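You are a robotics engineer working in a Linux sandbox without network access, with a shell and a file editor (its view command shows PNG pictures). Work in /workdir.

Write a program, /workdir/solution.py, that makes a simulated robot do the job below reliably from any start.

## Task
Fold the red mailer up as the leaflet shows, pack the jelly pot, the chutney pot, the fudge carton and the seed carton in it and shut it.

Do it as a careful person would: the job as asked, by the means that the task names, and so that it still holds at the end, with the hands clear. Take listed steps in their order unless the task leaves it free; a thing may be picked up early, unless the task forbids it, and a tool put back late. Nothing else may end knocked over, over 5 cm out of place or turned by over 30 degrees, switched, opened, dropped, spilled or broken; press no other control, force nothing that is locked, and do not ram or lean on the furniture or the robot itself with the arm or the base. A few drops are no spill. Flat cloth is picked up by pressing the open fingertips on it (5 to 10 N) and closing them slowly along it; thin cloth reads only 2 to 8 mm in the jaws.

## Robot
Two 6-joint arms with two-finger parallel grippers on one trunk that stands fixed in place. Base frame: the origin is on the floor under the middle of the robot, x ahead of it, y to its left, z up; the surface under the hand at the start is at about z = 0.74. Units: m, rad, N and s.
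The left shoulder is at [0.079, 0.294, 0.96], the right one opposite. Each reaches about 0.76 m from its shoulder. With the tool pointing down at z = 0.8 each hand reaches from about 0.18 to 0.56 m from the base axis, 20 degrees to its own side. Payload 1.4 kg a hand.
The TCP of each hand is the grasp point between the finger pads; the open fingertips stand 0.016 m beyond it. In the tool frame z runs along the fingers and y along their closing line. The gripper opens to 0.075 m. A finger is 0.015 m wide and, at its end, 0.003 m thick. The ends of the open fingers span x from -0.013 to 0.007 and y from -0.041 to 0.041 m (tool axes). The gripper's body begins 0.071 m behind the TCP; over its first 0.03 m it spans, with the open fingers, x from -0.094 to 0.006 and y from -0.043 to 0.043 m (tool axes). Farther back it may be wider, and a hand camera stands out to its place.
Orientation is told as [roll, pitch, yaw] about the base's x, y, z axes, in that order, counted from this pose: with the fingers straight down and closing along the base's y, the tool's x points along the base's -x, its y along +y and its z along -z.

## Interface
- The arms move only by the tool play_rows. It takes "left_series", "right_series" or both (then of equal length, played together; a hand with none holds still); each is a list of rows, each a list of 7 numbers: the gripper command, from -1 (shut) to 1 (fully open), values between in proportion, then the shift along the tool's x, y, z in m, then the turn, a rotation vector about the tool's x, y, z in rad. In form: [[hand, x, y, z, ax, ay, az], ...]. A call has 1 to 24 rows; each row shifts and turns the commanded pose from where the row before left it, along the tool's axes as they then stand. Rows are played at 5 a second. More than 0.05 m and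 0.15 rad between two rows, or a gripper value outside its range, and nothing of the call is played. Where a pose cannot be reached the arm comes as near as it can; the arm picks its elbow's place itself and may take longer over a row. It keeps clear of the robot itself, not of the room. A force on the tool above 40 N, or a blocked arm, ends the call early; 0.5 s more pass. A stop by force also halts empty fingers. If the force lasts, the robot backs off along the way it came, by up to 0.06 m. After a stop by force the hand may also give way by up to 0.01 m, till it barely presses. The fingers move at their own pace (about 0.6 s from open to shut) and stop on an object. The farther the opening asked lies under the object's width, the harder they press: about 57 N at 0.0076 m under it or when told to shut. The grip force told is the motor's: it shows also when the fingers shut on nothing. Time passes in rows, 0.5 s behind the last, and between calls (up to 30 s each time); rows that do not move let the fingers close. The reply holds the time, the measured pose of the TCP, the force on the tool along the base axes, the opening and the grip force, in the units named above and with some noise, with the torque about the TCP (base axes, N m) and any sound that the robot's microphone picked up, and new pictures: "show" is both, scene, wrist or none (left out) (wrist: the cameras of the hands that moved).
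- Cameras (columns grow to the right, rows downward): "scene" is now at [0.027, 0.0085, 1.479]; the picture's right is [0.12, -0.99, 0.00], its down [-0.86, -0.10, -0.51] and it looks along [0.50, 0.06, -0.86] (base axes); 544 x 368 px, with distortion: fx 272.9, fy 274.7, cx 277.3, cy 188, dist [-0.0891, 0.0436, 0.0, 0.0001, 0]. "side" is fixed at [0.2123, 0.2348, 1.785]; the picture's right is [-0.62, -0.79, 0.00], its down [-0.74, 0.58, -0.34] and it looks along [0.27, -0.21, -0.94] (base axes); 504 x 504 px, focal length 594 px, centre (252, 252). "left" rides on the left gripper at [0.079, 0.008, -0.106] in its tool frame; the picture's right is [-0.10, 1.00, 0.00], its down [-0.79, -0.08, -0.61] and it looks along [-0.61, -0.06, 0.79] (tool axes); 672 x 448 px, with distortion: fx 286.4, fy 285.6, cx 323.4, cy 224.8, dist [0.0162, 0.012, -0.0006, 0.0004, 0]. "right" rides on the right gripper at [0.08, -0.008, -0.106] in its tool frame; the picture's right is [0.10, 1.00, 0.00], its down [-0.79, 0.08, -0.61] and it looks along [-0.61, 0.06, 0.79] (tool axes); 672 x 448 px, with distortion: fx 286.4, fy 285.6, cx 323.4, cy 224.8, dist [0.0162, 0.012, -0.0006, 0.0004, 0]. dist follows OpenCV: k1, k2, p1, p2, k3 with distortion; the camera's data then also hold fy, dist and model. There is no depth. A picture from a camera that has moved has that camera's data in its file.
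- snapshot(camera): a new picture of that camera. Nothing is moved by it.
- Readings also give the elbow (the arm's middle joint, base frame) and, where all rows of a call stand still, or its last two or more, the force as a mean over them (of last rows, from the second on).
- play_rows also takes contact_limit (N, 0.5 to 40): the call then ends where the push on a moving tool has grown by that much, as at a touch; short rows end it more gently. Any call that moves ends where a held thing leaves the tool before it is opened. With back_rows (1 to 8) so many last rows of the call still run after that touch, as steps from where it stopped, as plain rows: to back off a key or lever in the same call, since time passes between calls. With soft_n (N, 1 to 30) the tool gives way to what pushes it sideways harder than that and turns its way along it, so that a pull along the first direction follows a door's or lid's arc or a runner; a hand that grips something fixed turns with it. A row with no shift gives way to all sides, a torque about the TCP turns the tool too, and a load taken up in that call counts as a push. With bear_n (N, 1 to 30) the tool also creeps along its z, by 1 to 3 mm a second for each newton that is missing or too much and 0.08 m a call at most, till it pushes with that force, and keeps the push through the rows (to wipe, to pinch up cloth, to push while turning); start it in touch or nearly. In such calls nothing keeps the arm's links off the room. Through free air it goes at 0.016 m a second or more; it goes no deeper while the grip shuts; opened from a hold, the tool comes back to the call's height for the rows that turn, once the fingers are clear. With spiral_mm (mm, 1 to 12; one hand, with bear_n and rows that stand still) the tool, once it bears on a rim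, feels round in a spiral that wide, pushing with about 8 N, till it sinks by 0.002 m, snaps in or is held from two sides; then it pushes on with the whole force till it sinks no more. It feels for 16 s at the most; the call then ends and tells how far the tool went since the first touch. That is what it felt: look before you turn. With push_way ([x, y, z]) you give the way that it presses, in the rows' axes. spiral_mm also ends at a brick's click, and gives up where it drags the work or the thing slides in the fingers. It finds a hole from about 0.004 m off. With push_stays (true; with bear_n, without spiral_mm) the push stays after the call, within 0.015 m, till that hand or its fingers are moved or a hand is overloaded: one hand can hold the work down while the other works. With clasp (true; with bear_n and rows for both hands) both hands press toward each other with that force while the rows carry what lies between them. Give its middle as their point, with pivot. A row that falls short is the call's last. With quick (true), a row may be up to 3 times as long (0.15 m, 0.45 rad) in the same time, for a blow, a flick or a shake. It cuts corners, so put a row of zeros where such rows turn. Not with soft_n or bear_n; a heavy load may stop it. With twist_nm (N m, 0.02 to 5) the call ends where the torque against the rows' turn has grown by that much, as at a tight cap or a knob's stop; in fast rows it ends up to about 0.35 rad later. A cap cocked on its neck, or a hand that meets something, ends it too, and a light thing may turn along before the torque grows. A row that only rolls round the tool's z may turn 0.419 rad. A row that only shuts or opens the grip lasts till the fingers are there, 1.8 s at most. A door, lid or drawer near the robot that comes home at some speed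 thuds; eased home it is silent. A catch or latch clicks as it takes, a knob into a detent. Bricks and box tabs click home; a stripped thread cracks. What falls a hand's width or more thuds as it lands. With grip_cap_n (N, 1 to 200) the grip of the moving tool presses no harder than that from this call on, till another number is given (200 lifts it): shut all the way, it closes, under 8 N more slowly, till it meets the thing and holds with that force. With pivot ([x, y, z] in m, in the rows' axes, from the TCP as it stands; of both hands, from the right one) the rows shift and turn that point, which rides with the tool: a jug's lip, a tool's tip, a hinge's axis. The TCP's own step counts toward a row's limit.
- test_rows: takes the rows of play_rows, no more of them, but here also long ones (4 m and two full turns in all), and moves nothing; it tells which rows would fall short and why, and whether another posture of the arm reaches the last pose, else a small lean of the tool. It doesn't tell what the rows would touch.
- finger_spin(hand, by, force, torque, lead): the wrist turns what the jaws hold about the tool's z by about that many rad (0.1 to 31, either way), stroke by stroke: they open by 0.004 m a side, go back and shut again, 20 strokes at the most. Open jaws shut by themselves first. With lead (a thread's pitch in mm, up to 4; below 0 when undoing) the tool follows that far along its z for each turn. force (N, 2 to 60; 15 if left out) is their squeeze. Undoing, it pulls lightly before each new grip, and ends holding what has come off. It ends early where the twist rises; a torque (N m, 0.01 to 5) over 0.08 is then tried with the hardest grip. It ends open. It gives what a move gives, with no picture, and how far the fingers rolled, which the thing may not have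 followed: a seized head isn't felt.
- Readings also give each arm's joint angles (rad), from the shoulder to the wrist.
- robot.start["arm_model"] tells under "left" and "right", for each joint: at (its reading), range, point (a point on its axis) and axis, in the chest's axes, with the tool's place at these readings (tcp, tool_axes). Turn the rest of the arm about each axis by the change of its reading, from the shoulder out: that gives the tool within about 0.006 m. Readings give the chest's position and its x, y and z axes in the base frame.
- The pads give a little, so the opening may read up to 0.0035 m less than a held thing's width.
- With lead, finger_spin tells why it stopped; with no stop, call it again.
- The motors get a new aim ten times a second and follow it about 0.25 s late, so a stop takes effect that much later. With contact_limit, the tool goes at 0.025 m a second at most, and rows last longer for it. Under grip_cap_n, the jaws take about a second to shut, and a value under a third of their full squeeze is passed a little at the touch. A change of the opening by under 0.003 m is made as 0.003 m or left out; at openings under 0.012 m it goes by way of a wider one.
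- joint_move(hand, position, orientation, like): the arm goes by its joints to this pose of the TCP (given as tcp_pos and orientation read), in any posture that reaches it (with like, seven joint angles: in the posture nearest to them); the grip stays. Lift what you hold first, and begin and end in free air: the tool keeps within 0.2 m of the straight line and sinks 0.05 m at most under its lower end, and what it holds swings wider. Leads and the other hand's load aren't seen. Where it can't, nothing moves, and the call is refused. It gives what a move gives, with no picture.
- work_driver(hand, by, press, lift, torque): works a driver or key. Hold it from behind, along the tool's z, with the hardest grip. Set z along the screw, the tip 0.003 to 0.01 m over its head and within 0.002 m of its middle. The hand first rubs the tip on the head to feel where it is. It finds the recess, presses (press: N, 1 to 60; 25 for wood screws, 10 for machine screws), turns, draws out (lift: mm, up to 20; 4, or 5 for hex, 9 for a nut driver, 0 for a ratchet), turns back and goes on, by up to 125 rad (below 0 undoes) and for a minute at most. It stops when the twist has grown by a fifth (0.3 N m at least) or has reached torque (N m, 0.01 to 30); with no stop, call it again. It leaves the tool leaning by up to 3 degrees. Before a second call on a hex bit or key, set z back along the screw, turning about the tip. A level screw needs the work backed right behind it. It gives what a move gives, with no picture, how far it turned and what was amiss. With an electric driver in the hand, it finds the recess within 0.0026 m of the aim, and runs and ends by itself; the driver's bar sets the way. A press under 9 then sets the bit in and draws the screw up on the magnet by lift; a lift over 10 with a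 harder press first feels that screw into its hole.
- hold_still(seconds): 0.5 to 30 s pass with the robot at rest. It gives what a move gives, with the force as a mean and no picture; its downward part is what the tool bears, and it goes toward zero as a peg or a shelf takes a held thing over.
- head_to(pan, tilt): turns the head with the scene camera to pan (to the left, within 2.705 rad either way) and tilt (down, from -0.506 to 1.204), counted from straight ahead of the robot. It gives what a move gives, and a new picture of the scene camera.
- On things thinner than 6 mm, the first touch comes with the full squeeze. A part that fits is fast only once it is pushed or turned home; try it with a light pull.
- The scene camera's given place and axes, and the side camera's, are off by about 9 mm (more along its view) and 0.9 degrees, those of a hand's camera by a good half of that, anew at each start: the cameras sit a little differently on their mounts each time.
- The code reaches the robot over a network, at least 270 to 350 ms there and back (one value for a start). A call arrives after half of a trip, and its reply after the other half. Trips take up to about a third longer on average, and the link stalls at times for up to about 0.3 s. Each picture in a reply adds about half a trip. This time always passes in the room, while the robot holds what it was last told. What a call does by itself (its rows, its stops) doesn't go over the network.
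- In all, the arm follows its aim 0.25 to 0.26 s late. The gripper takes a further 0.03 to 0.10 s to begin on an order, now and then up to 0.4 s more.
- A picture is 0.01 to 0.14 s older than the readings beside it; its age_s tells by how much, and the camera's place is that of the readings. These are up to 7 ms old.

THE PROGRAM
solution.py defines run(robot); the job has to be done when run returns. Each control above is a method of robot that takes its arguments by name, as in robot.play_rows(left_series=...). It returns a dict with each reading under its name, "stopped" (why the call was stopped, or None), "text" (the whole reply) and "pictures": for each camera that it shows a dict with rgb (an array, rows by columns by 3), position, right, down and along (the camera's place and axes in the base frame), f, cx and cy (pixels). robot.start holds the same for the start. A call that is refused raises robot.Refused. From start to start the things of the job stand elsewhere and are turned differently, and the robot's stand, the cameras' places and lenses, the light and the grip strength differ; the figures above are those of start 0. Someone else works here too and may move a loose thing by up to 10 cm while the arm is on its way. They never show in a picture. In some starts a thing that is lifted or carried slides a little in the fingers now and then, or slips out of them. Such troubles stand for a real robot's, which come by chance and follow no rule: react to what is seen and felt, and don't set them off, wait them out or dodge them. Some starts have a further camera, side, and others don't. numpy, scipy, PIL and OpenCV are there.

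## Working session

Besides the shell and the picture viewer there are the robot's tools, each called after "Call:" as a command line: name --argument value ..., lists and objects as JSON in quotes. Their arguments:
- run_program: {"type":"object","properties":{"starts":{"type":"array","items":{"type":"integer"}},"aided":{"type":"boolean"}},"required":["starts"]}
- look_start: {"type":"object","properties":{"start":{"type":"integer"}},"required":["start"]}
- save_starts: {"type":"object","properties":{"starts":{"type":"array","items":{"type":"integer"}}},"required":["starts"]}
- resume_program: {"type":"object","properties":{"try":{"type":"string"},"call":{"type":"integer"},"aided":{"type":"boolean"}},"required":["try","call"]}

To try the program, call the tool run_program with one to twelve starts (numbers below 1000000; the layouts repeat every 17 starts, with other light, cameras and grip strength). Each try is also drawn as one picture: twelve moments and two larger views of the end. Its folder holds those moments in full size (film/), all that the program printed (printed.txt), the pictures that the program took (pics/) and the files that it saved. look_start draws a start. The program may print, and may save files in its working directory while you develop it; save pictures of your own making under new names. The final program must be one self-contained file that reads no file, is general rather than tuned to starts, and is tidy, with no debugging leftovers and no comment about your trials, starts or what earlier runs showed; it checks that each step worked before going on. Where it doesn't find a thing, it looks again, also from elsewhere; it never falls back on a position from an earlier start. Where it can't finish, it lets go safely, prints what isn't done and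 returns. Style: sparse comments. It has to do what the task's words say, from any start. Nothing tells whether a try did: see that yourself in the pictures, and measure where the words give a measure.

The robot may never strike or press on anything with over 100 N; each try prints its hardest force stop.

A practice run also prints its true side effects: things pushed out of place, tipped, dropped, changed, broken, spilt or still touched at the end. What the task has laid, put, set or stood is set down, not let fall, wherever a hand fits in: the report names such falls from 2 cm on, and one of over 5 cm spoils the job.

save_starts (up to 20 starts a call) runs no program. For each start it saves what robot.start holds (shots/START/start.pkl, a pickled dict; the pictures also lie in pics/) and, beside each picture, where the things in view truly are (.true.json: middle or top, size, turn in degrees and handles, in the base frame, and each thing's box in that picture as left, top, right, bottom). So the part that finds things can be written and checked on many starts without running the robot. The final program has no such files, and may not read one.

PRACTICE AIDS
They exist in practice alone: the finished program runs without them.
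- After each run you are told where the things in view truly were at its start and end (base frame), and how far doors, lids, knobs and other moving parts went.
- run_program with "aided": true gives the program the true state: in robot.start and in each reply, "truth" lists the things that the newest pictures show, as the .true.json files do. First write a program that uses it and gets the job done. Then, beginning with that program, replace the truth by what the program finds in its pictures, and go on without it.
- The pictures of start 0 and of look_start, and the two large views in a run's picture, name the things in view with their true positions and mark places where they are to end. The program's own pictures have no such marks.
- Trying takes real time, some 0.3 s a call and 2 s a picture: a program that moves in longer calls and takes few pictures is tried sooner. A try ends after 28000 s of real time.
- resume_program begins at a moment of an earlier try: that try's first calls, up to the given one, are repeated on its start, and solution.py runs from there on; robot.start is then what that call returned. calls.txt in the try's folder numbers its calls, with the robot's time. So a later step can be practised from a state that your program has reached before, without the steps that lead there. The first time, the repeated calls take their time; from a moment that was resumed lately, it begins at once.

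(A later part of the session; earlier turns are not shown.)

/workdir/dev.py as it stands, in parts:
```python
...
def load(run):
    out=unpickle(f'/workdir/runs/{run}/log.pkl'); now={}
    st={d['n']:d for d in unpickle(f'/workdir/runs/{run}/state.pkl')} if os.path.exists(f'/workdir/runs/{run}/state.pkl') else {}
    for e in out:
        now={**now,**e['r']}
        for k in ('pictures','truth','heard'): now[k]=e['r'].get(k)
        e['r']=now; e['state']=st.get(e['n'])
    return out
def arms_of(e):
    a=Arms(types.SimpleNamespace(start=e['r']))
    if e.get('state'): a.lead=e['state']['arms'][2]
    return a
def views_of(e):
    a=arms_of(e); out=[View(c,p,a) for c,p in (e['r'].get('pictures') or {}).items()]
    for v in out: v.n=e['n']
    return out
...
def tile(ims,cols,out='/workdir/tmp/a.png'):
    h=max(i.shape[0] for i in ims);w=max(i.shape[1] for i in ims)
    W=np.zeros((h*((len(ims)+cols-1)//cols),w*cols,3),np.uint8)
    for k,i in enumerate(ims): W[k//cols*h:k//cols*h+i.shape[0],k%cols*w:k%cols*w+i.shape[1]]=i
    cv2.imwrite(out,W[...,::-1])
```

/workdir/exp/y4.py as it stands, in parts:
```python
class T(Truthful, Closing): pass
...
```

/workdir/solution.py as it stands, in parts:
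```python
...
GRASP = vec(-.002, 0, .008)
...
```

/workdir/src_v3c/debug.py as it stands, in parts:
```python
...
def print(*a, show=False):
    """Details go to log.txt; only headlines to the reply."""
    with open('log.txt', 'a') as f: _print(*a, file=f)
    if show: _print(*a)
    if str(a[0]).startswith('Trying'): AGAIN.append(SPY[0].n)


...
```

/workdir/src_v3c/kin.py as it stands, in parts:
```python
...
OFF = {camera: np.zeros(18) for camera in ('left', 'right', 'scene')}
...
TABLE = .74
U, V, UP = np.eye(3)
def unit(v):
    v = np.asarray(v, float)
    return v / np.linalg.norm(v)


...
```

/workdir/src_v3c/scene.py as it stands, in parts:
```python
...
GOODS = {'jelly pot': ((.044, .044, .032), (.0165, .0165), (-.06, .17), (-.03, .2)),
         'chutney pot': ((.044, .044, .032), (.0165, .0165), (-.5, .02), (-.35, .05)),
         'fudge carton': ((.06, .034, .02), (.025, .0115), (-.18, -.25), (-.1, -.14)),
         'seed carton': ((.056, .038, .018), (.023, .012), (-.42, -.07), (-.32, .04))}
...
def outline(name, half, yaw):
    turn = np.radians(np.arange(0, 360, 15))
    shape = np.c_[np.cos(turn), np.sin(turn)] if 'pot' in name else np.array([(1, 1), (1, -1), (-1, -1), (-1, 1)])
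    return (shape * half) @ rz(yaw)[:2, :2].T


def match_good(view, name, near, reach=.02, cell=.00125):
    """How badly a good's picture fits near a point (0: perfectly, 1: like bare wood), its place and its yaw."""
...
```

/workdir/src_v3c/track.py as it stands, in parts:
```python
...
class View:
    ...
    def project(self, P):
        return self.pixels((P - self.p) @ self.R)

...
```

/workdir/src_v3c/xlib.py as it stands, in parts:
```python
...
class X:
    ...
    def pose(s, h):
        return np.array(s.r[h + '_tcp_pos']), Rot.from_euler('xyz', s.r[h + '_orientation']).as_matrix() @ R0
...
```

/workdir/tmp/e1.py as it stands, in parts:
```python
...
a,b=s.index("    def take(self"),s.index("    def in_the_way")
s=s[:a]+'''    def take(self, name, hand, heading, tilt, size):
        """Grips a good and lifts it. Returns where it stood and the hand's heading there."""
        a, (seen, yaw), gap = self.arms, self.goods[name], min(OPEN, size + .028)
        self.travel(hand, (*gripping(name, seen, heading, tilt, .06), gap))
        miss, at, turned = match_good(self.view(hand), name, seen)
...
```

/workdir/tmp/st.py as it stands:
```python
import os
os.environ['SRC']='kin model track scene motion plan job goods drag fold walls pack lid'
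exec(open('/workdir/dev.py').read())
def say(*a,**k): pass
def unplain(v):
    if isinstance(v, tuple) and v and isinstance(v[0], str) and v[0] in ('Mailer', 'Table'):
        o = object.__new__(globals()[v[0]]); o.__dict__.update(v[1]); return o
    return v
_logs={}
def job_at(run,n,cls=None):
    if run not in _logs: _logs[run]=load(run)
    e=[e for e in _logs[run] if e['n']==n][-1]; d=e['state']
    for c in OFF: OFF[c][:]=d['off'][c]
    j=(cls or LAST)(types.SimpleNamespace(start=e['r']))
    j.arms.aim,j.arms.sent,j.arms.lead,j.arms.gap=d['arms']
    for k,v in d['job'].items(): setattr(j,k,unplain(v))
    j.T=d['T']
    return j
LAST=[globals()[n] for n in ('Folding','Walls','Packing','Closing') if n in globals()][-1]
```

```bash
cd /workdir && cat src/track.py
```

```text
def hand_hulls(p, R, gap):
    """Convex pieces that cover a gripper with its camera."""
    out = []
    for s in (-1, 1):
        rings = [[(x, s * (gap / 2 + y), z) for x in xs for y in (0, thick)] for xs, thick, z in
                 (((.006, -.005), .003, .016), ((.006, -.028), .008, -.008), ((.006, -.075), .028, -.06))]
        out += [rings[0] + rings[1], rings[1] + rings[2]]
    wide = max(.045, gap / 2 + .028)
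    for xs, ys, zs in (((-.1, .008), (-wide, wide), (-.092, -.056)), ((-.075, -.013), (-.031, .031), (-.2, -.09)),
                       ((.07, .105), (-.022, .022), (-.135, -.1)), ((-.02, .08), (-.012, .012), (-.14, -.118))):
        out.append([(x, y, z) for x in xs for y in ys for z in zs])
    return [p + np.array(h) @ R.T for h in out]


def arm_hulls(hand, q):
    links = fk(hand, q, True)[2]
    ball = np.array([(x, y, z) for x in (-1, 0, 1) for y in (-1, 0, 1) for z in (-1, 0, 1) if x or y or z], float)
    ball /= np.linalg.norm(ball, axis=1, keepdims=True)
    return [np.r_[links[i][0] + ball * r, links[i + 1][0] + ball * r] for i, r in ((1, .06), (2, .065), (3, .058))]


def redness(c):
    return np.log((c[..., 0] + 6) / (c[..., 1] + 6))


class View:
    """A picture, with its camera's true place p and axes R."""

    def __init__(self, name, pic, arms):
        self.name, self.rgb = name, np.asarray(pic['rgb'])
        self.img = cv2.GaussianBlur(self.rgb.astype(np.float32), (0, 0), .6)
        self.h, self.w = self.rgb.shape[:2]
        self.f = vec(pic['f'], pic.get('fy', pic['f']))
        self.c = vec(pic['cx'], pic['cy']) - .5
        self.k = np.array(pic.get('dist', np.zeros(5)), float)
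        self.arms = {h: (arms.joints(h), arms.opening(h)) for h in SIDE}
        p, R = np.array(pic['position'], float), Rot.from_matrix(np.c_[pic['right'], pic['down'], pic['along']]).as_matrix()
        o, A = arms.reading(name) if name in SIDE else (0, np.eye(3))
        self.told = A.T @ (p - o), A.T @ R
        self.refresh()

    def mount(self, off):
        p, R = self.told
        return p + R @ off[:3], R @ rotv(off[3:6])

    def camera(self, off):
        p, R = self.mount(off)
        o, A = fk(self.name, self.arms[self.name][0], off=off) if self.name in SIDE else (0, np.eye(3))
        return o + A @ p, A @ R

    def refresh(self):
        """Places the camera, and marks as blind what the robot hides."""
        self.p, self.R = self.camera(OFF[self.name])
        mask = np.zeros((self.h, self.w), np.uint8)
        for hand, (q, gap) in self.arms.items():
            hulls = hand_hulls(*fk(hand, q), gap)
            for hull in hulls[:5] if hand == self.name else hulls + arm_hulls(hand, q):
                Q = (hull - self.p) @ self.R
                if (Q[:, 2] > .02).sum() > 2:
                    px = np.clip(self.pixels(Q[Q[:, 2] > .02]), -3000, 3000)
                    cv2.fillConvexPoly(mask, cv2.convexHull(px.astype(np.int32)), 1)
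        self.blind = cv2.dilate(mask, np.ones((9, 9), np.uint8))

    def pixels(self, Q):
        xy = Q[..., :2] / np.maximum(Q[..., 2:], 1e-3)
        r2 = np.minimum((xy ** 2).sum(-1, keepdims=True), 3.)
        k1, k2, p1, p2, k3 = self.k
        tang = 2 * xy * (xy @ vec(p2, p1))[..., None] + r2 * vec(p2, p1)
        return (xy * (1 + r2 * (k1 + r2 * (k2 + r2 * k3))) + tang) * self.f + self.c

    def project(self, P):
        return self.pixels((P - self.p) @ self.R)

    def on_level(self, px, z):
        K = np.array([[self.f[0], 0, self.c[0]], [0, self.f[1], self.c[1]], [0, 0, 1]])
        xy = cv2.undistortPoints(np.asarray(px, float).reshape(-1, 1, 2), K, self.k).reshape(-1, 2)
        d = np.c_[xy, np.ones(len(xy))] @ self.R.T
        return self.p + d * ((z - self.p[2]) / d[:, 2:])

    def sample(self, px, img=None):
        grid = px.astype(np.float32).reshape(len(px), -1, 2)
        img = self.img if img is None else img
        out = cv2.remap(img, grid, None, cv2.INTER_LINEAR, borderMode=cv2.BORDER_CONSTANT, borderValue=(1, 1, 1))
        return out.reshape(px.shape[:-1] + img.shape[2:])

    def sees(self, px):
        return self.sample(px, self.blind) == 0


def visible_edges(view, m, panels):
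    """The edge points that the view shows: panel, place on the blank, pixel, normal, pixels between points,
    and whether more card lies behind."""
    F, eye, bend = frames(m.ang), m.local(view.p), np.r_[0, [m.ang[n] for n in NAMES[1:]]][EDGE_HINGE]
    k = np.flatnonzero(panels[EDGE_PANEL] & ((EDGE_HINGE == 0) | (np.abs(bend) > 25)))
    panel, out = EDGE_PANEL[k], EDGE_OUT[k]
    up = np.array([(F[n][0].T @ (eye - F[n][1]))[2] > CARD / 2 for n in NAMES])[panel]
    flat = EDGE_AT[k] + CARD * np.outer(up, UP) + out * (.0024 * (.5 - up) * sd(bend[k]))[:, None]
    P, beyond, further = [place(F, panel, flat + d) for d in (0, .001 * out, .004 * np.cross(UP, out))]
    px = view.project(m.world(P))
    across, along = view.project(m.world(beyond)) - px, view.project(m.world(further)) - px
    size = np.linalg.norm(along, axis=1) + 1e-9
    n = along[:, ::-1] * (1, -1) / size[:, None]
    width = (n * across).sum(1)
    ok = np.flatnonzero(view.sees(px) & (np.abs(width) > .03 * size) & ((m.world(P) - view.p) @ view.R[:, 2] > .04))
    hit = first_hit(F, eye, beyond[ok], panel[ok])
    ok, backed = ok[hit > .999], np.isfinite(hit[hit > .999])
    return panel[ok], flat[ok], px[ok], (n * np.sign(width)[:, None])[ok], size[ok], backed


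def match_edges(view, m, reach, panels):
    """Looks across each visible edge for the end of the red or, with card behind it, for a step in the shade."""
    panel, flat, px, n, size, backed = visible_edges(view, m, panels)
    if not len(panel):
        return None
    s = np.arange(-reach - 4, reach + 4.1, .5)
    col = view.sample(px[:, None] + s[:, None] * n[:, None])
    red, shade = np.cumsum([np.clip((redness(col) - RED) / .25 + .5, 0, 1), np.log(col[..., 0] + 6)], 2)
    i = np.arange(8, len(s) - 8)
    within = (red[:, i - 1] - red[:, i - 7]) / 6
    step = np.abs(shade[:, i + 4] - shade[:, i] - shade[:, i - 1] + shade[:, i - 5]) / 4
    score = within - (red[:, i + 3] - red[:, i]) / 3
    score = np.maximum(score, backed[:, None] * within * .9 * np.tanh(step / .2))
    near = score * np.exp(-.25 * (s[i] / max(reach, 3)) ** 2)
    k, best = np.arange(len(panel)), near.argmax(1)
    j = i[best]
    a, b = col[k, j - 5], col[k, j + 4]
    mix = ((col[k[:, None], j[:, None] + np.arange(-5, 5)] - b[:, None]) * (a - b)[:, None]).sum(2)
    mix = np.clip(mix / (((a - b) ** 2).sum(1)[:, None] + 1e-6), 0, 1)
    found = px + (s[j] - 2.75 + .5 * mix.sum(1))[:, None] * n
    good = (score[k, best] > .5) & view.sees(found + 3 * n)
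    close = (score * np.exp(-.5 * (s[i] / np.clip(size / 2, 1.2, 5)[:, None]) ** 2)).max(1)
    support = (close - .4 - .6 * (1 - within.max(1))) @ np.minimum(size / 4, 1)
    return dict(panel=panel[good], flat=flat[good], px=found[good], n=n[good], tried=panel, support=support)


def support(m, views, panels):
    """How well the pictures bear out the edges of these panels."""
    matches = [match_edges(v, m, 3 if v.name == 'scene' else 8, panels) for v in views]
    return sum(e['support'] for e in matches if e)


ALL = carried_by(['base'])
RED = .6
SURE = .5
APEX = vec(.006, .0012, .016)
OFF_SD = np.r_[.007, .007, .009, np.radians([.6, .6, .6, .7, .5, .6, 2, 2, 2.3]), .007, .005, .003, np.radians([.8, .8, .1])]
JITTER_SD = np.r_[[.0008] * 3, np.radians([.16] * 3)]


def fingertips(views):
    """The pixels of a hand's two open fingertips: the tops of what stays grey in all its pictures."""
    view, out = views[0], []
    warm = np.mean([v.img[..., 0] - .6 * v.img[..., 2] for v in views], 0)
    for guess in view.pixels((open_tips(view) - view.told[0]) @ view.told[1]):
        corner = guess.astype(int) - (55, 60)
        crop = warm[corner[1]:corner[1] + 130, corner[0]:corner[0] + 110]
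        level = np.percentile(crop, (4, 70)).mean()
        fine = cv2.resize(crop, None, fx=4, fy=4, interpolation=cv2.INTER_CUBIC) < level
        parts = cv2.connectedComponents(fine.astype(np.uint8))[1]
        body = parts == np.bincount(parts[-8:][fine[-8:]], minlength=2).argmax()
        top = np.argmax(body.sum(1) >= 8)
        if top < 8 or not 8 < body[top + 24:top + 25].sum() < 80:
            return None
        out.append(corner + (vec(np.nonzero(body[top:top + 12])[1].mean() + .5, top) / 4 - .5))
    return np.array(out)


def open_tips(view):
    return np.array([APEX * (1, s, 1) + (0, s * view.arms[view.name][1] / 2, 0) for s in (-1, 1)])


def fit(m, views, free, reaches=(14, 8, 4, 3), tips=None, panels=ALL):
    """Fits the mailer's free values (name: how far each may be off) to its edges in the views.
    With tips, each hand's fingertip pixels, it also fits OFF."""
    cameras = [] if tips is None else sorted({v.name for v in views})
    n, k = len(free), len(free) + 18 * len(cameras)
    sd = np.r_[list(free.values()), np.tile(OFF_SD, len(cameras)), np.tile(JITTER_SD, len(views))]
    x, eye = np.zeros(len(sd)), np.eye(len(sd))
    at = {name: np.arange(18) + n + 18 * i for i, name in enumerate(cameras)}
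    for name in cameras:
        x[at[name]] = OFF[name]

    def mailer(x):
        return m.moved(**dict(zip(free, x)))

    def aim(i, x):
        v, y = views[i], x[k + 6 * i:k + 6 * i + 6]
        p, R = v.camera(x[at[v.name]] if cameras else OFF[v.name])
        return p + R @ (y[:3] - np.cross(y[3:], (0, 0, .14))), R @ rotv(y[3:])

    def miss(v, e, P, p, R):
        return ((v.pixels((P - p) @ R) - e['px']) * e['n']).sum(1)

    def tip_miss(v, x):
        p, R = v.mount(x[at[v.name]])
        return (v.pixels((open_tips(v) - p) @ R) - tips[v.name]).ravel()

    for reach in reaches:
        for i, v in enumerate(views):
            if cameras:
                OFF[v.name][:] = x[at[v.name]]
                v.refresh()
            v.p, v.R = aim(i, x)
            v.edges = match_edges(v, mailer(x), reach, panels)
        for scale in (reach / 2, reach / 4, max(reach / 8, .6)):
            H, g = np.diag(1 / sd ** 2), x / sd ** 2
            shapes = [(s, frames(s.ang)) for s in [mailer(x)] + [mailer(x + eye[j] * sd[j] * 1e-3) for j in range(n)]]
            for i, v in enumerate(views):
                if v.edges and len(v.edges['px']):
                    e, own = v.edges, np.r_[at.get(v.name, []), k + 6 * i + np.arange(6)].astype(int)
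                    P, *others = [s.world(place(F, e['panel'], e['flat'])) for s, F in shapes]
                    here = aim(i, x)
                    r = e['miss'] = miss(v, e, P, *here)
                    J = [miss(v, e, Q, *here) for Q in others] + [miss(v, e, P, *aim(i, x + eye[j] * sd[j] * 1e-3)) for j in own]
                    own = np.r_[np.arange(n), own]
                    J = (np.array(J) - r).T / (sd[own] * 1e-3)
                    w = 1 / (1 + (r / scale) ** 2) ** 2 / max(2 * scale, 2.5) ** 2
                    H[np.ix_(own, own)] += J.T @ (J * w[:, None])
                    g[own] += J.T @ (r * w)
            for name in tips or ():
                v, own = next(v for v in views if v.name == name), at[name]
                r = tip_miss(v, x)
                J = (np.array([tip_miss(v, x + eye[j] * sd[j] * 1e-3) for j in own]) - r).T / (sd[own] * 1e-3)
                H[np.ix_(own, own)] += J.T @ J / 1.2 ** 2
                g[own] += J.T @ r / 1.2 ** 2
            x = x - np.linalg.solve(H, g)
    for name in cameras:
        OFF[name][:] = x[at[name]]
    out = mailer(x)
    out.spread = dict(zip(free, np.sqrt(np.diag(np.linalg.inv(H)))))
    out.hits, out.tried = np.zeros(len(NAMES)), np.zeros(len(NAMES))
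    for i, v in enumerate(views):
        v.jitter = x[k + 6 * i:k + 6 * i + 6]  #D
        if v.edges and len(v.edges['px']):
            out.hits += np.bincount(v.edges['panel'][np.abs(v.edges['miss']) < 1.5], minlength=len(NAMES))
            out.tried += np.bincount(v.edges['tried'], minlength=len(NAMES))
    out.share = out.hits.sum() / max(out.tried.sum(), 100)
    return out


def top_view(view, xs, ys, z):
    """The picture laid on a level, rows along x and columns along y, and where it shows that level."""
    px = view.project(np.stack(np.broadcast_arrays(xs[:, None], ys, z), -1))
    return view.sample(px), view.sees(px)


def find_blank(view, cell=.005):
    xs, ys = np.arange(-.1, .95, cell), np.arange(-.65, .65, cell)
    colour, seen = top_view(view, xs, ys, TABLE + CARD)
    red = (np.where(redness(colour) > RED, 1, -1) * seen).astype(np.float32)
    best, half = (0, None), int(.32 / cell)
    for yaw in range(-180, 180, 4):
        shape = np.zeros((2 * half + 1,) * 2, np.uint8)
        for *_, poly in PANELS.values():
            cv2.fillPoly(shape, [np.round((poly @ rz(yaw)[:2, :2].T)[:, ::-1] / cell + half).astype(np.int32)], 1)
        weights = 2. * shape - cv2.dilate(shape, np.ones((9, 9), np.uint8))
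        _, score, _, (j, i) = cv2.minMaxLoc(cv2.matchTemplate(red, weights.astype(np.float32), cv2.TM_CCORR))
        if score / np.abs(weights).sum() > best[0]:
            best = score / np.abs(weights).sum(), Mailer((xs[i + half], ys[j + half], TABLE), yaw)
    return best[1] if best[0] > .45 else None


def adjust(m, views, before, expected, known):
    """Seeks the hinges that were worked on between where they stood and where they should stand, then fits all."""
    moved = carried_by(expected)
    if expected:
        m = max((m.moved(**{n: f * (before[n] - a) for n, a in expected.items()}) for f in np.arange(0, 1.01, .1)),
                key=lambda m: support(m, views, moved))
    for name in [name for name in expected if 'top' not in name]:
        panels, low, high = carried_by([name]), *sorted((before[name], expected[name]))
        turns = np.arange(low - 15, high + 20, 2 if panels.sum() > 3 else 4) - m.ang[name]
        m = max((m.moved(**{name: t}) for t in turns),
                key=lambda m: support(m, views, panels) - 3 * np.tanh(abs(m.ang[name] - expected[name]) / 35))
    free = {name: 5 if name in expected or abs(a) > 3 else .7 for name, a in m.ang.items()
            if name in expected or name not in known}
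    m = fit(m, views, dict(x=.01, y=.01, yaw=3, **free), (9, 5, 3))
    m.support = support(m, views, ALL)
    return m


def track(m, views, guesses, known):
    """The mailer as the views show it, from how it was and from guesses of what its hinges stand at now.
    It is sought all round if it isn't about where it was."""
    def placed(angles, shift=(0, 0), loose=1):
        moved = carried_by(angles)
        guess = Mailer(m.o, m.yaw, {**m.ang, **angles}).moved(*shift)
        return fit(guess, views[:1], dict(x=.01 * loose, y=.01 * loose, yaw=4 * loose), (12, 8, 4)[loose == 1:],
                   panels=ALL if moved.sum() > 8 else ~moved)

    found = [adjust(placed(angles), views, m.ang, angles, known) for angles in guesses]
    if max(f.share for f in found) < SURE:
        grid = np.arange(-.09, .1, .03)
        for angles in guesses:
            others = [placed(angles, (x, y), 3) for x in grid for y in grid]
            others.sort(key=lambda o: -support(o, views[:1], ALL))
            others = [o for k, o in enumerate(others) if all(np.linalg.norm(o.o - p.o) > .006 for p in others[:k])]
            found += [adjust(o, views, m.ang, angles, known) for o in others[:3]]
    return max(found, key=lambda f: f.support - 150 * np.linalg.norm(f.o - m.o))
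```

```bash
cd /workdir && cat > tmp/gb.py <<'E'
# bias of match_good in wrist views (take) against truth, and where the good sits in the hand
exec(open('/workdir/tmp/st.py').read())
for run in sys.argv[1:]:
    L=load(run); T={}
    for k,e in enumerate(L):
        for t in e['r'].get('truth') or []: T[t['name']]=t
        if e['call']!='snapshot' or not e['state']: continue
        pics=e['r']['pictures']; cam=list(pics)[0]
        if cam=='scene' or k+1>=len(L): continue
        d=e['state']
        for c in OFF: OFF[c][:]=d['off'][c]
        goods=d['job']['goods']; v=views_of(e)[0]; a=arms_of(e); p,R=a.pose(cam)
        g=p+R@GRASP
        for name,(seen,yaw) in goods.items():
            if np.linalg.norm((g-seen)[:2])<.012 and g[2]<.84:
                G=d['gauge']; tr=G[0]@np.array(T[name]['centre'])+G[1]
                miss,at,turned=match_good(v,name,seen)
                h=unit(np.r_[-R[:2,0]+R[:2,2]*0,0]); h=unit(np.r_[np.cross(R[:,1],UP)[:2],0]); h*=np.sign(h@-R[:,0]); s=np.cross(UP,h)
                tilt=np.degrees(np.arcsin(R[:,2]@h))
                # after gripping
                e2=next((x for x in L[k+1:k+8] if x['r'][cam+'_finger_force']>5),None); held=''
                if e2:
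                    T2={t['name']:t for t in e2['r'].get('truth') or []}
                    if name in T2:
                        p2,R2=arms_of(e2).pose(cam); dd=G[0]@np.array(T2[name]['centre'])+G[1]-(p2+R2@GRASP); held=f"held {dd@h*1e3:.0f} {dd@s*1e3:.0f} {dd[2]*1e3:.0f}"
                print(run[4:],e['n'],name[:5],f"tilt {tilt:.0f} at {np.round(tr[:2],2)} miss {miss:.2f} scene {(seen-tr)@h*1e3:.0f} {(seen-tr)@s*1e3:.0f} wrist {(at-tr)@h*1e3:.0f} {(at-tr)@s*1e3:.0f}",held)
E
python3 tmp/gb.py 066_start0 066_start8 066_start13 066_start15 066_start2
```

```text
start0 62 jelly tilt 20 at [0.58 0.35] miss 0.12 scene -1 1 wrist 2 4 held 0 -4 2
start0 76 chutn tilt 20 at [0.38 0.31] miss 0.10 scene -2 -1 wrist 0 2 held -2 -2 -3
start0 89 seed  tilt 20 at [ 0.35 -0.29] miss 0.15 scene 3 -2 wrist 1 -2 held -1 2 -3
start0 104 fudge tilt 20 at [ 0.56 -0.22] miss 0.04 scene 2 1 wrist 5 -1 held -3 0 -3
start0 551 jelly tilt 35 at [0.4  0.45] miss 0.11 scene -3 -1 wrist 3 4 held -4 -3 -4
start0 570 chutn tilt 23 at [0.48 0.52] miss 0.08 scene -4 1 wrist 1 5 held 2 -4 -0
start0 588 fudge tilt 28 at [ 0.5  -0.48] miss 0.05 scene 5 3 wrist 12 0 held -12 -0 -7
start0 605 seed  tilt 28 at [ 0.4  -0.45] miss 0.14 scene 3 3 wrist 9 0 held -11 0 -6
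start8 62 seed  tilt 20 at [ 0.49 -0.31] miss 0.15 scene 2 -2 wrist 4 -1 held -3 2 -5
start8 77 jelly tilt 20 at [0.36 0.3 ] miss 0.13 scene -1 -0 wrist 1 1 held -2 -2 -2
start8 92 fudge tilt 10 at [ 0.32 -0.26] miss 0.06 scene 1 2 wrist 2 1 held -2 0 -2
start8 552 chutn tilt 22 at [0.31 0.51] miss 0.12 scene -2 -1 wrist 6 4 held -6 -3 -2
start8 570 fudge tilt 10 at [ 0.29 -0.5 ] miss 0.04 scene 3 2 wrist 7 0 held -34 32 2
start8 585 fudge tilt -0 at [ 0.3  -0.45] miss 0.36 scene 8 -0 wrist 10 1 
start8 595 fudge tilt 1 at [ 0.3  -0.45] miss 0.36 scene 8 -1 wrist 11 2 
start8 605 fudge tilt 0 at [ 0.3  -0.45] miss 0.36 scene 8 -1 wrist 11 2 
start8 615 fudge tilt 1 at [ 0.3  -0.45] miss 0.37 scene 8 -1 wrist 10 1 
start8 625 fudge tilt 1 at [ 0.3  -0.45] miss 0.36 scene 8 -1 wrist 12 1 
start13 62 seed  tilt 19 at [ 0.51 -0.42] miss 0.14 scene 0 -1 wrist 4 -1 held -7 2 -3
start13 78 chutn tilt 20 at [0.61 0.27] miss 0.10 scene 2 -4 wrist 8 -1 held -7 -1 -0
start13 93 jelly tilt 20 at [0.38 0.13] miss 0.14 scene 2 0 wrist 4 -1 held -6 0 -4
start13 573 jelly tilt 35 at [0.4  0.55] miss 0.33 scene 2 -5 wrist 20 -1 held -22 0 -5
start13 593 chutn tilt 23 at [0.4  0.44] miss 0.11 scene 2 -5 wrist 10 -1 held -7 -1 -1
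start13 620 chutn tilt 22 at [0.4  0.44] miss 0.11 scene 2 -4 wrist 10 -0 held -11 0 -2
start13 637 fudge tilt 28 at [ 0.44 -0.52] miss 0.11 scene 1 -2 wrist 9 -0 held -10 1 -7
start13 656 seed  tilt 28 at [ 0.34 -0.47] miss 0.16 scene -1 1 wrist 4 -2 held -7 2 -4
start15 62 seed  tilt 19 at [ 0.37 -0.3 ] miss 0.15 scene 0 -0 wrist 3 0 held -2 1 -3
start15 77 chutn tilt 9 at [0.33 0.29] miss 0.11 scene -3 -0 wrist -3 1 held -0 -1 -3
start15 94 jelly tilt 21 at [0.58 0.27] miss 0.12 scene 1 1 wrist 3 2 held -0 -2 2
start15 537 jelly tilt 35 at [0.51 0.47] miss 0.15 scene -1 -0 wrist 6 4 held -5 -4 -2
start15 556 chutn tilt 22 at [0.4  0.45] miss 0.09 scene -3 -0 wrist 1 3 held -0 -3 -5
start15 583 chutn tilt 22 at [0.41 0.39] miss 0.95 scene 15 63 wrist 14 85 
start15 593 chutn tilt 22 at [0.41 0.39] miss 0.08 scene -3 -1 wrist -1 3 held 2 -2 -3
start15 612 fudge tilt 28 at [ 0.36 -0.46] miss 0.04 scene 0 1 wrist 9 0 held -9 -2 -4
start15 630 seed  tilt 28 at [ 0.47 -0.45] miss 0.14 scene 1 2 wrist 7 -0 held -7 -1 -5
start2 62 seed  tilt 20 at [ 0.46 -0.36] miss 0.14 scene 2 0 wrist 7 -3 held -9 3 -7
start2 79 chutn tilt 20 at [0.45 0.34] miss 0.10 scene -1 -1 wrist 2 1 held -3 -3 -2
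start2 95 fudge tilt 19 at [ 0.35 -0.3 ] miss 0.10 scene -0 3 wrist 5 3 held -6 -3 -3
start2 542 jelly tilt 35 at [0.42 0.46] miss 0.11 scene 1 0 wrist 4 2 held -5 -1 -1
start2 560 chutn tilt 22 at [0.33 0.5 ] miss 0.09 scene -2 -1 wrist 3 2 held -3 -0 -3
start2 579 fudge tilt 28 at [ 0.49 -0.45] miss 0.05 scene 2 1 wrist 13 1 held -14 -1 -8
start2 597 seed  tilt 28 at [ 0.39 -0.45] miss 0.14 scene 3 2 wrist 12 0 held -13 -1 -8
```

```bash
cd /workdir && cat > tmp/gb2.py <<'E'
exec(open('/workdir/tmp/st.py').read())
ims=[]
for run,n,name in (('066_start0',588,'fudge carton'),('066_start2',579,'fudge carton'),('066_start13',573,'jelly pot'),('066_start8',570,'fudge carton'),('066_start8',585,'fudge carton'),('066_start13',593,'chutney pot')):
    L=load(run); e=[e for e in L if e['n']==n][0]; d=e['state']
    for c in OFF: OFF[c][:]=d['off'][c]
    v=views_of(e)[0]; G=d['gauge']; t=d['T'][name]; tr=G[0]@np.array(t['centre'])+G[1]; (l,w,h)=GOODS[name][0]
    print(t, e['r']['pictures'][v.name].get('age_s'), d['off'][v.name])
    miss,at,yaw=match_good(v,name,d['job']['goods'][name][0])
    im=cv2.resize(v.rgb,None,fx=2,fy=2,interpolation=cv2.INTER_CUBIC)
    for c,y,col in ((tr,t['yaw']+G[2],(0,255,0)),(at,yaw,(255,0,255))):
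        for z in (TABLE,TABLE+h):
            P=np.c_[outline(name,(l/2,w/2),y)+c[:2],np.full(len(outline(name,(1,1),0)),z)]
            cv2.polylines(im,[((v.project(P)+.5)*2).astype(np.int32)],True,col,1)
    c=(v.project(tr)*2).astype(int); c=np.clip(c,(200,200),(1144,696))
    ims.append(im[c[1]-200:c[1]+200,c[0]-200:c[0]+200])
tile(ims,3)
E
python3 tmp/gb2.py
```

```text
{'name': 'fudge carton', 'centre': [0.493, -0.474, 0.75], 'size': [0.06, 0.034, 0.02], 'yaw': 158.0, 'tilt': 0, 'foot_top_z': [0.74, 0.76]} 0.039 [-0.005 -0.001  0.003  0.006 -0.001  0.001  0.001  0.009 -0.001 -0.034  0.005 -0.011 -0.002  0.001  0.001 -0.013 -0.016  0.   ]
{'name': 'fudge carton', 'centre': [0.495, -0.441, 0.75], 'size': [0.06, 0.034, 0.02], 'yaw': 161.0, 'tilt': 0, 'foot_top_z': [0.74, 0.76]} 0.091 [ 0.004  0.005  0.003 -0.005 -0.002 -0.002  0.     0.004  0.002  0.008  0.015  0.015  0.001 -0.001  0.002 -0.014 -0.009  0.   ]
{'name': 'jelly pot', 'centre': [0.395, 0.549, 0.756], 'size': [0.044, 0.044, 0.032], 'yaw': 69.0, 'tilt': 0, 'foot_top_z': [0.74, 0.772]} 0.13 [ 0.005 -0.001  0.002 -0.002  0.    -0.005 -0.008  0.006  0.003  0.021 -0.021  0.035  0.008 -0.001  0.002  0.014 -0.01   0.   ]
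{'name': 'fudge carton', 'centre': [0.294, -0.502, 0.75], 'size': [0.06, 0.034, 0.02], 'yaw': -41.0, 'tilt': 0, 'foot_top_z': [0.74, 0.76]} 0.045 [-0.003  0.001 -0.005  0.005  0.001 -0.002 -0.     0.001  0.002  0.027 -0.054 -0.04   0.006  0.003  0.002 -0.013 -0.003 -0.   ]
{'name': 'fudge carton', 'centre': [0.297, -0.458, 0.757], 'size': [0.06, 0.034, 0.02], 'yaw': -21.0, 'tilt': 90, 'foot_top_z': [0.74, 0.774]} 0.046 [-0.003  0.001 -0.005  0.005  0.001 -0.002 -0.     0.001  0.002  0.027 -0.054 -0.04   0.006  0.003  0.002 -0.013 -0.003 -0.   ]
{'name': 'chutney pot', 'centre': [0.396, 0.442, 0.756], 'size': [0.044, 0.044, 0.032], 'yaw': -125.0, 'tilt': 0, 'foot_top_z': [0.74, 0.772]} 0.13 [ 0.005 -0.001  0.002 -0.002  0.    -0.005 -0.008  0.006  0.003  0.021 -0.021  0.035  0.008 -0.001  0.002  0.014 -0.01   0.   ]
```

View /workdir/tmp/a.png

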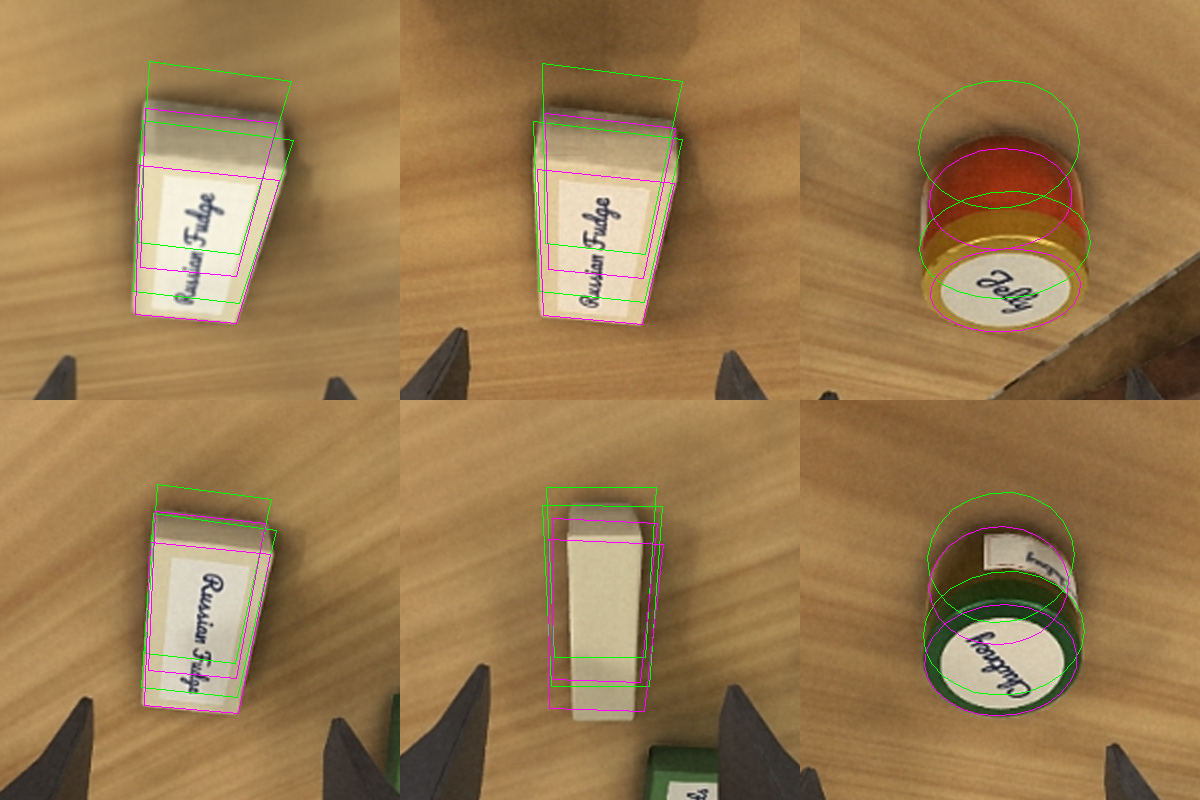

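```bash
cd /workdir && cat > tmp/offs.py <<'E'
exec(open('/workdir/dev.py').read())
import glob
rows={h:[] for h in OFF}
for d in sorted(glob.glob('/workdir/runs/06[3-9]*')):
    fs=sorted(glob.glob(d+'/mark_*.pkl'),key=lambda f:float(f.split('mark_')[1][:-4]))
    if len(fs)<2: continue
    m=pickle.load(open(fs[1],'rb'))
    if m['mark']!='room': continue
    for h in rows: rows[h].append(m['off'][h])
    print(d[-12:], np.round(m['gauge'][1]*1e3,1), round(float(m['gauge'][2]),2), np.round(np.degrees(m['off']['left'][15:17]),2), np.round(np.degrees(m['off']['right'][15:17]),2))
sc=np.r_[[1e3]*3,[57.3]*9,[1e3]*3,[57.3]*3]
np.set_printoptions(precision=1)
for h in rows:
    A=np.array(rows[h])*sc; print(h,len(A)); print(' mean',np.round(A.mean(0),2).tolist()); print(' sd  ',np.round(A.std(0),2).tolist())
E
python3 tmp/offs.py; cat tmp/cal3.py | head -60; ls runs | tr '\n' ' '
```

```text
s/063_start0 [6.1 1.1 0. ] -0.35 [ 0.57 -0.24] [-0.74 -0.91]
/063_start11 [ 5.5 -0.4  0. ] 0.01 [ 0.6  -0.82] [-0.92 -0.81]
/063_start14 [-1.7 -0.7  0. ] -0.65 [ 0.76 -0.6 ] [-1.09 -1.17]
/063_start16 [-0.5  1.1  0. ] -0.27 [ 0.9  -0.67] [-1.32 -0.12]
s/063_start3 [-2.6 -2.5  0. ] 0.61 [ 0.53 -0.68] [-0.3  -0.38]
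s/063_start4 [0.4 0.3 0. ] -0.24 [ 0.62 -0.54] [-0.54 -0.89]
s/063_start5 [-2.3  4.1  0. ] 0.29 [ 0.44 -0.13] [-0.53 -0.68]
s/063_start7 [-0.5  3.6  0. ] 0.16 [ 0.48 -0.48] [-0.64 -0.52]
s/065_start0 [6.2 1.1 0. ] -0.36 [ 0.61 -0.21] [-0.75 -0.87]
s/065_start1 [-0.  -4.9  0. ] 0.3 [ 0.69 -1.04] [-0.98 -0.73]
/065_start11 [ 5.3 -0.3  0. ] 0.01 [ 0.58 -0.8 ] [-0.85 -0.82]
/065_start14 [-1.9 -0.7  0. ] -0.65 [ 0.77 -0.62] [-1.1  -1.18]
/065_start16 [-0.4  1.1  0. ] -0.29 [ 0.9  -0.65] [-1.34 -0.19]
s/065_start3 [-2.5 -2.5  0. ] 0.61 [ 0.53 -0.68] [-0.3  -0.37]
s/065_start4 [0.4 0.5 0. ] -0.27 [ 0.61 -0.54] [-0.57 -0.94]
s/065_start5 [-2.3  4.3  0. ] 0.28 [ 0.4  -0.16] [-0.57 -0.62]
s/065_start6 [3.6 0.8 0. ] -0.55 [ 0.39 -0.59] [-0.73 -0.58]
s/065_start7 [-0.7  3.4  0. ] 0.16 [ 0.46 -0.46] [-0.69 -0.58]
s/066_start0 [6.2 1.2 0. ] -0.36 [ 0.59 -0.24] [-0.74 -0.91]
/066_start10 [1.2 1.  0. ] 0.29 [ 0.46 -0.75] [-0.44 -0.48]
/066_start12 [3.6 0.6 0. ] -0.79 [ 0.7 -0.5] [-0.97 -0.82]
/066_start13 [ 2.7 -1.9  0. ] 0.26 [ 0.8  -0.58] [-0.49 -0.32]
/066_start15 [5.8 0.3 0. ] -1.13 [ 0.79 -0.55] [-0.52 -0.36]
s/066_start2 [-1.1 -1.9  0. ] -0.52 [ 0.41 -0.82] [-0.79 -0.52]
s/066_start3 [-2.5 -2.4  0. ] 0.6 [ 0.52 -0.66] [-0.31 -0.43]
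s/066_start8 [-5.3  4.4  0. ] 0.42 [ 0.81 -0.56] [-0.76 -0.15]
left 26
 mean [-0.69, -2.37, -2.27, -0.01, 0.01, 0.03, 0.07, 0.38, 0.1, -0.12, -0.1, 0.3, 0.89, -0.05, 1.07, 0.61, -0.56, -0.0]
 sd   [2.8, 3.7, 7.42, 0.19, 0.29, 0.26, 0.52, 0.15, 0.19, 1.35, 1.99, 2.01, 4.42, 2.11, 0.9, 0.15, 0.22, 0.01]
right 26
 mean [-1.29, -0.83, 0.01, 0.03, -0.0, 0.03, 0.03, 0.38, 0.19, 0.05, -0.03, 0.14, 1.65, 0.47, 1.07, -0.73, -0.63, 0.0]
 sd   [3.31, 3.4, 5.26, 0.42, 0.25, 0.26, 0.47, 0.13, 0.2, 1.46, 1.66, 1.93, 4.99, 2.09, 0.84, 0.28, 0.29, 0.01]
scene 26
 mean [0.76, 0.91, -5.14, -0.05, 0.12, -0.07, 0.0, 0.0, 0.0, 0.0, 0.0, 0.0, 0.0, 0.0, 0.0, 0.0, 0.0, 0.0]
 sd   [3.01, 3.72, 8.38, 0.3, 0.31, 0.44, 0.0, 0.0, 0.0, 0.0, 0.0, 0.0, 0.0, 0.0, 0.0, 0.0, 0.0, 0.0]
import sys; sys.path.insert(0,'/workdir')
from dev import *
res={}
for s in sys.argv[1:]:
    reset(); L=load(f'058_start{s}'); T=truth(L[0]['r']['truth'])
    V=[v for e in L[1:] for v in views_of(e)]
    t=time.time(); m=find_blank(next(v for v in V if v.name=='scene')); t1=time.time()-t
    tips={h:fingertips([v for v in V if v.name==h]) for h in SIDE}
    f=fit(m,V,dict(x=.03,y=.03,yaw=4),(48,32,20,12,6,3),tips); t2=time.time()-t
    print(s,'coarse',(m.o-T.o)[:2]*1e3,round(wrap(m.yaw-T.yaw,180),1),'fit',(f.o-T.o)[:2]*1e3,round(wrap(f.yaw-T.yaw,180),2),'hits',int(f.hits.sum()),int(f.tried.sum()),'t %.1f %.1f'%(t1,t2))
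    for c in OFF: print('   ',c,OFF[c][:3]*1e3,np.degrees(OFF[c][3:6]),np.degrees(OFF[c][6:12]),OFF[c][12:15]*1e3,np.degrees(OFF[c][15:17]), (lambda v:(v.pixels((open_tips(v)-v.mount(OFF[c])[0])@v.mount(OFF[c])[1])-tips[c]).ravel())(next(v for v in V if v.name==c)) if c in SIDE else '')
    J=np.array([v.jitter for v in V if v.name in SIDE]); print('    jitter',J[:,:3].std(0)*1e3,np.degrees(J[:,3:].std(0)),'worst hit',min((np.abs(v.edges['miss'])<1.5).sum()/len(v.edges['tried']) for v in V if v.edges))
    pickle.dump(({c:o.copy() for c,o in OFF.items()},f.o,f.yaw),open(f'/workdir/tmp/off_{s}.pkl','wb'))
002_start1 003_start1 004_start1 005_start1 006_start1 007_start1 008_start1 009_start1 010_start1 011_start1 012_start1 013_start1 014_start1 015_start14 016_start1 017_start1 018_start9 019_start9 020_start9 021_start9 022_start9 023_start12 023_start3 023_start4 023_start5 024_start9 025_start9 026_start9 027_start9 028_start9 029_start9 030_start9 031_start9 032_start9 033_start9 034_start9 035_start9 036_start9 037_start9 038_start9 039_start9 040_start9 041_start9 042_start9 043_start9 044_start9 045_start9 046_start9 047_start9 048_start9 049_start9 050_start9 051_start9 052_start9 053_start9 054_start9 055_start9 056_start1 056_start3 056_start9 058_start102 058_start104 058_start106 058_start107 058_start109 058_start114 058_start115 058_start116 058_start3 058_start9 059_start0 059_start14 059_start9 060_start14 060_start2 060_start9 061_start9 062_start0 062_start11 062_start12 062_start14 062_start2 062_start3 062_start5 062_start9 063_start0 063_start11 063_start14 063_start16 063_start3 063_start4 063_start5 063_start7 064_start9 065_start0 065_start1 065_start11 065_start14 065_start16 065_start3 065_start4 065_start5 065_start6 065_start7 066_start0 066_start10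 066_start12 066_start13 066_start15 066_start2 066_start3 066_start8 
```

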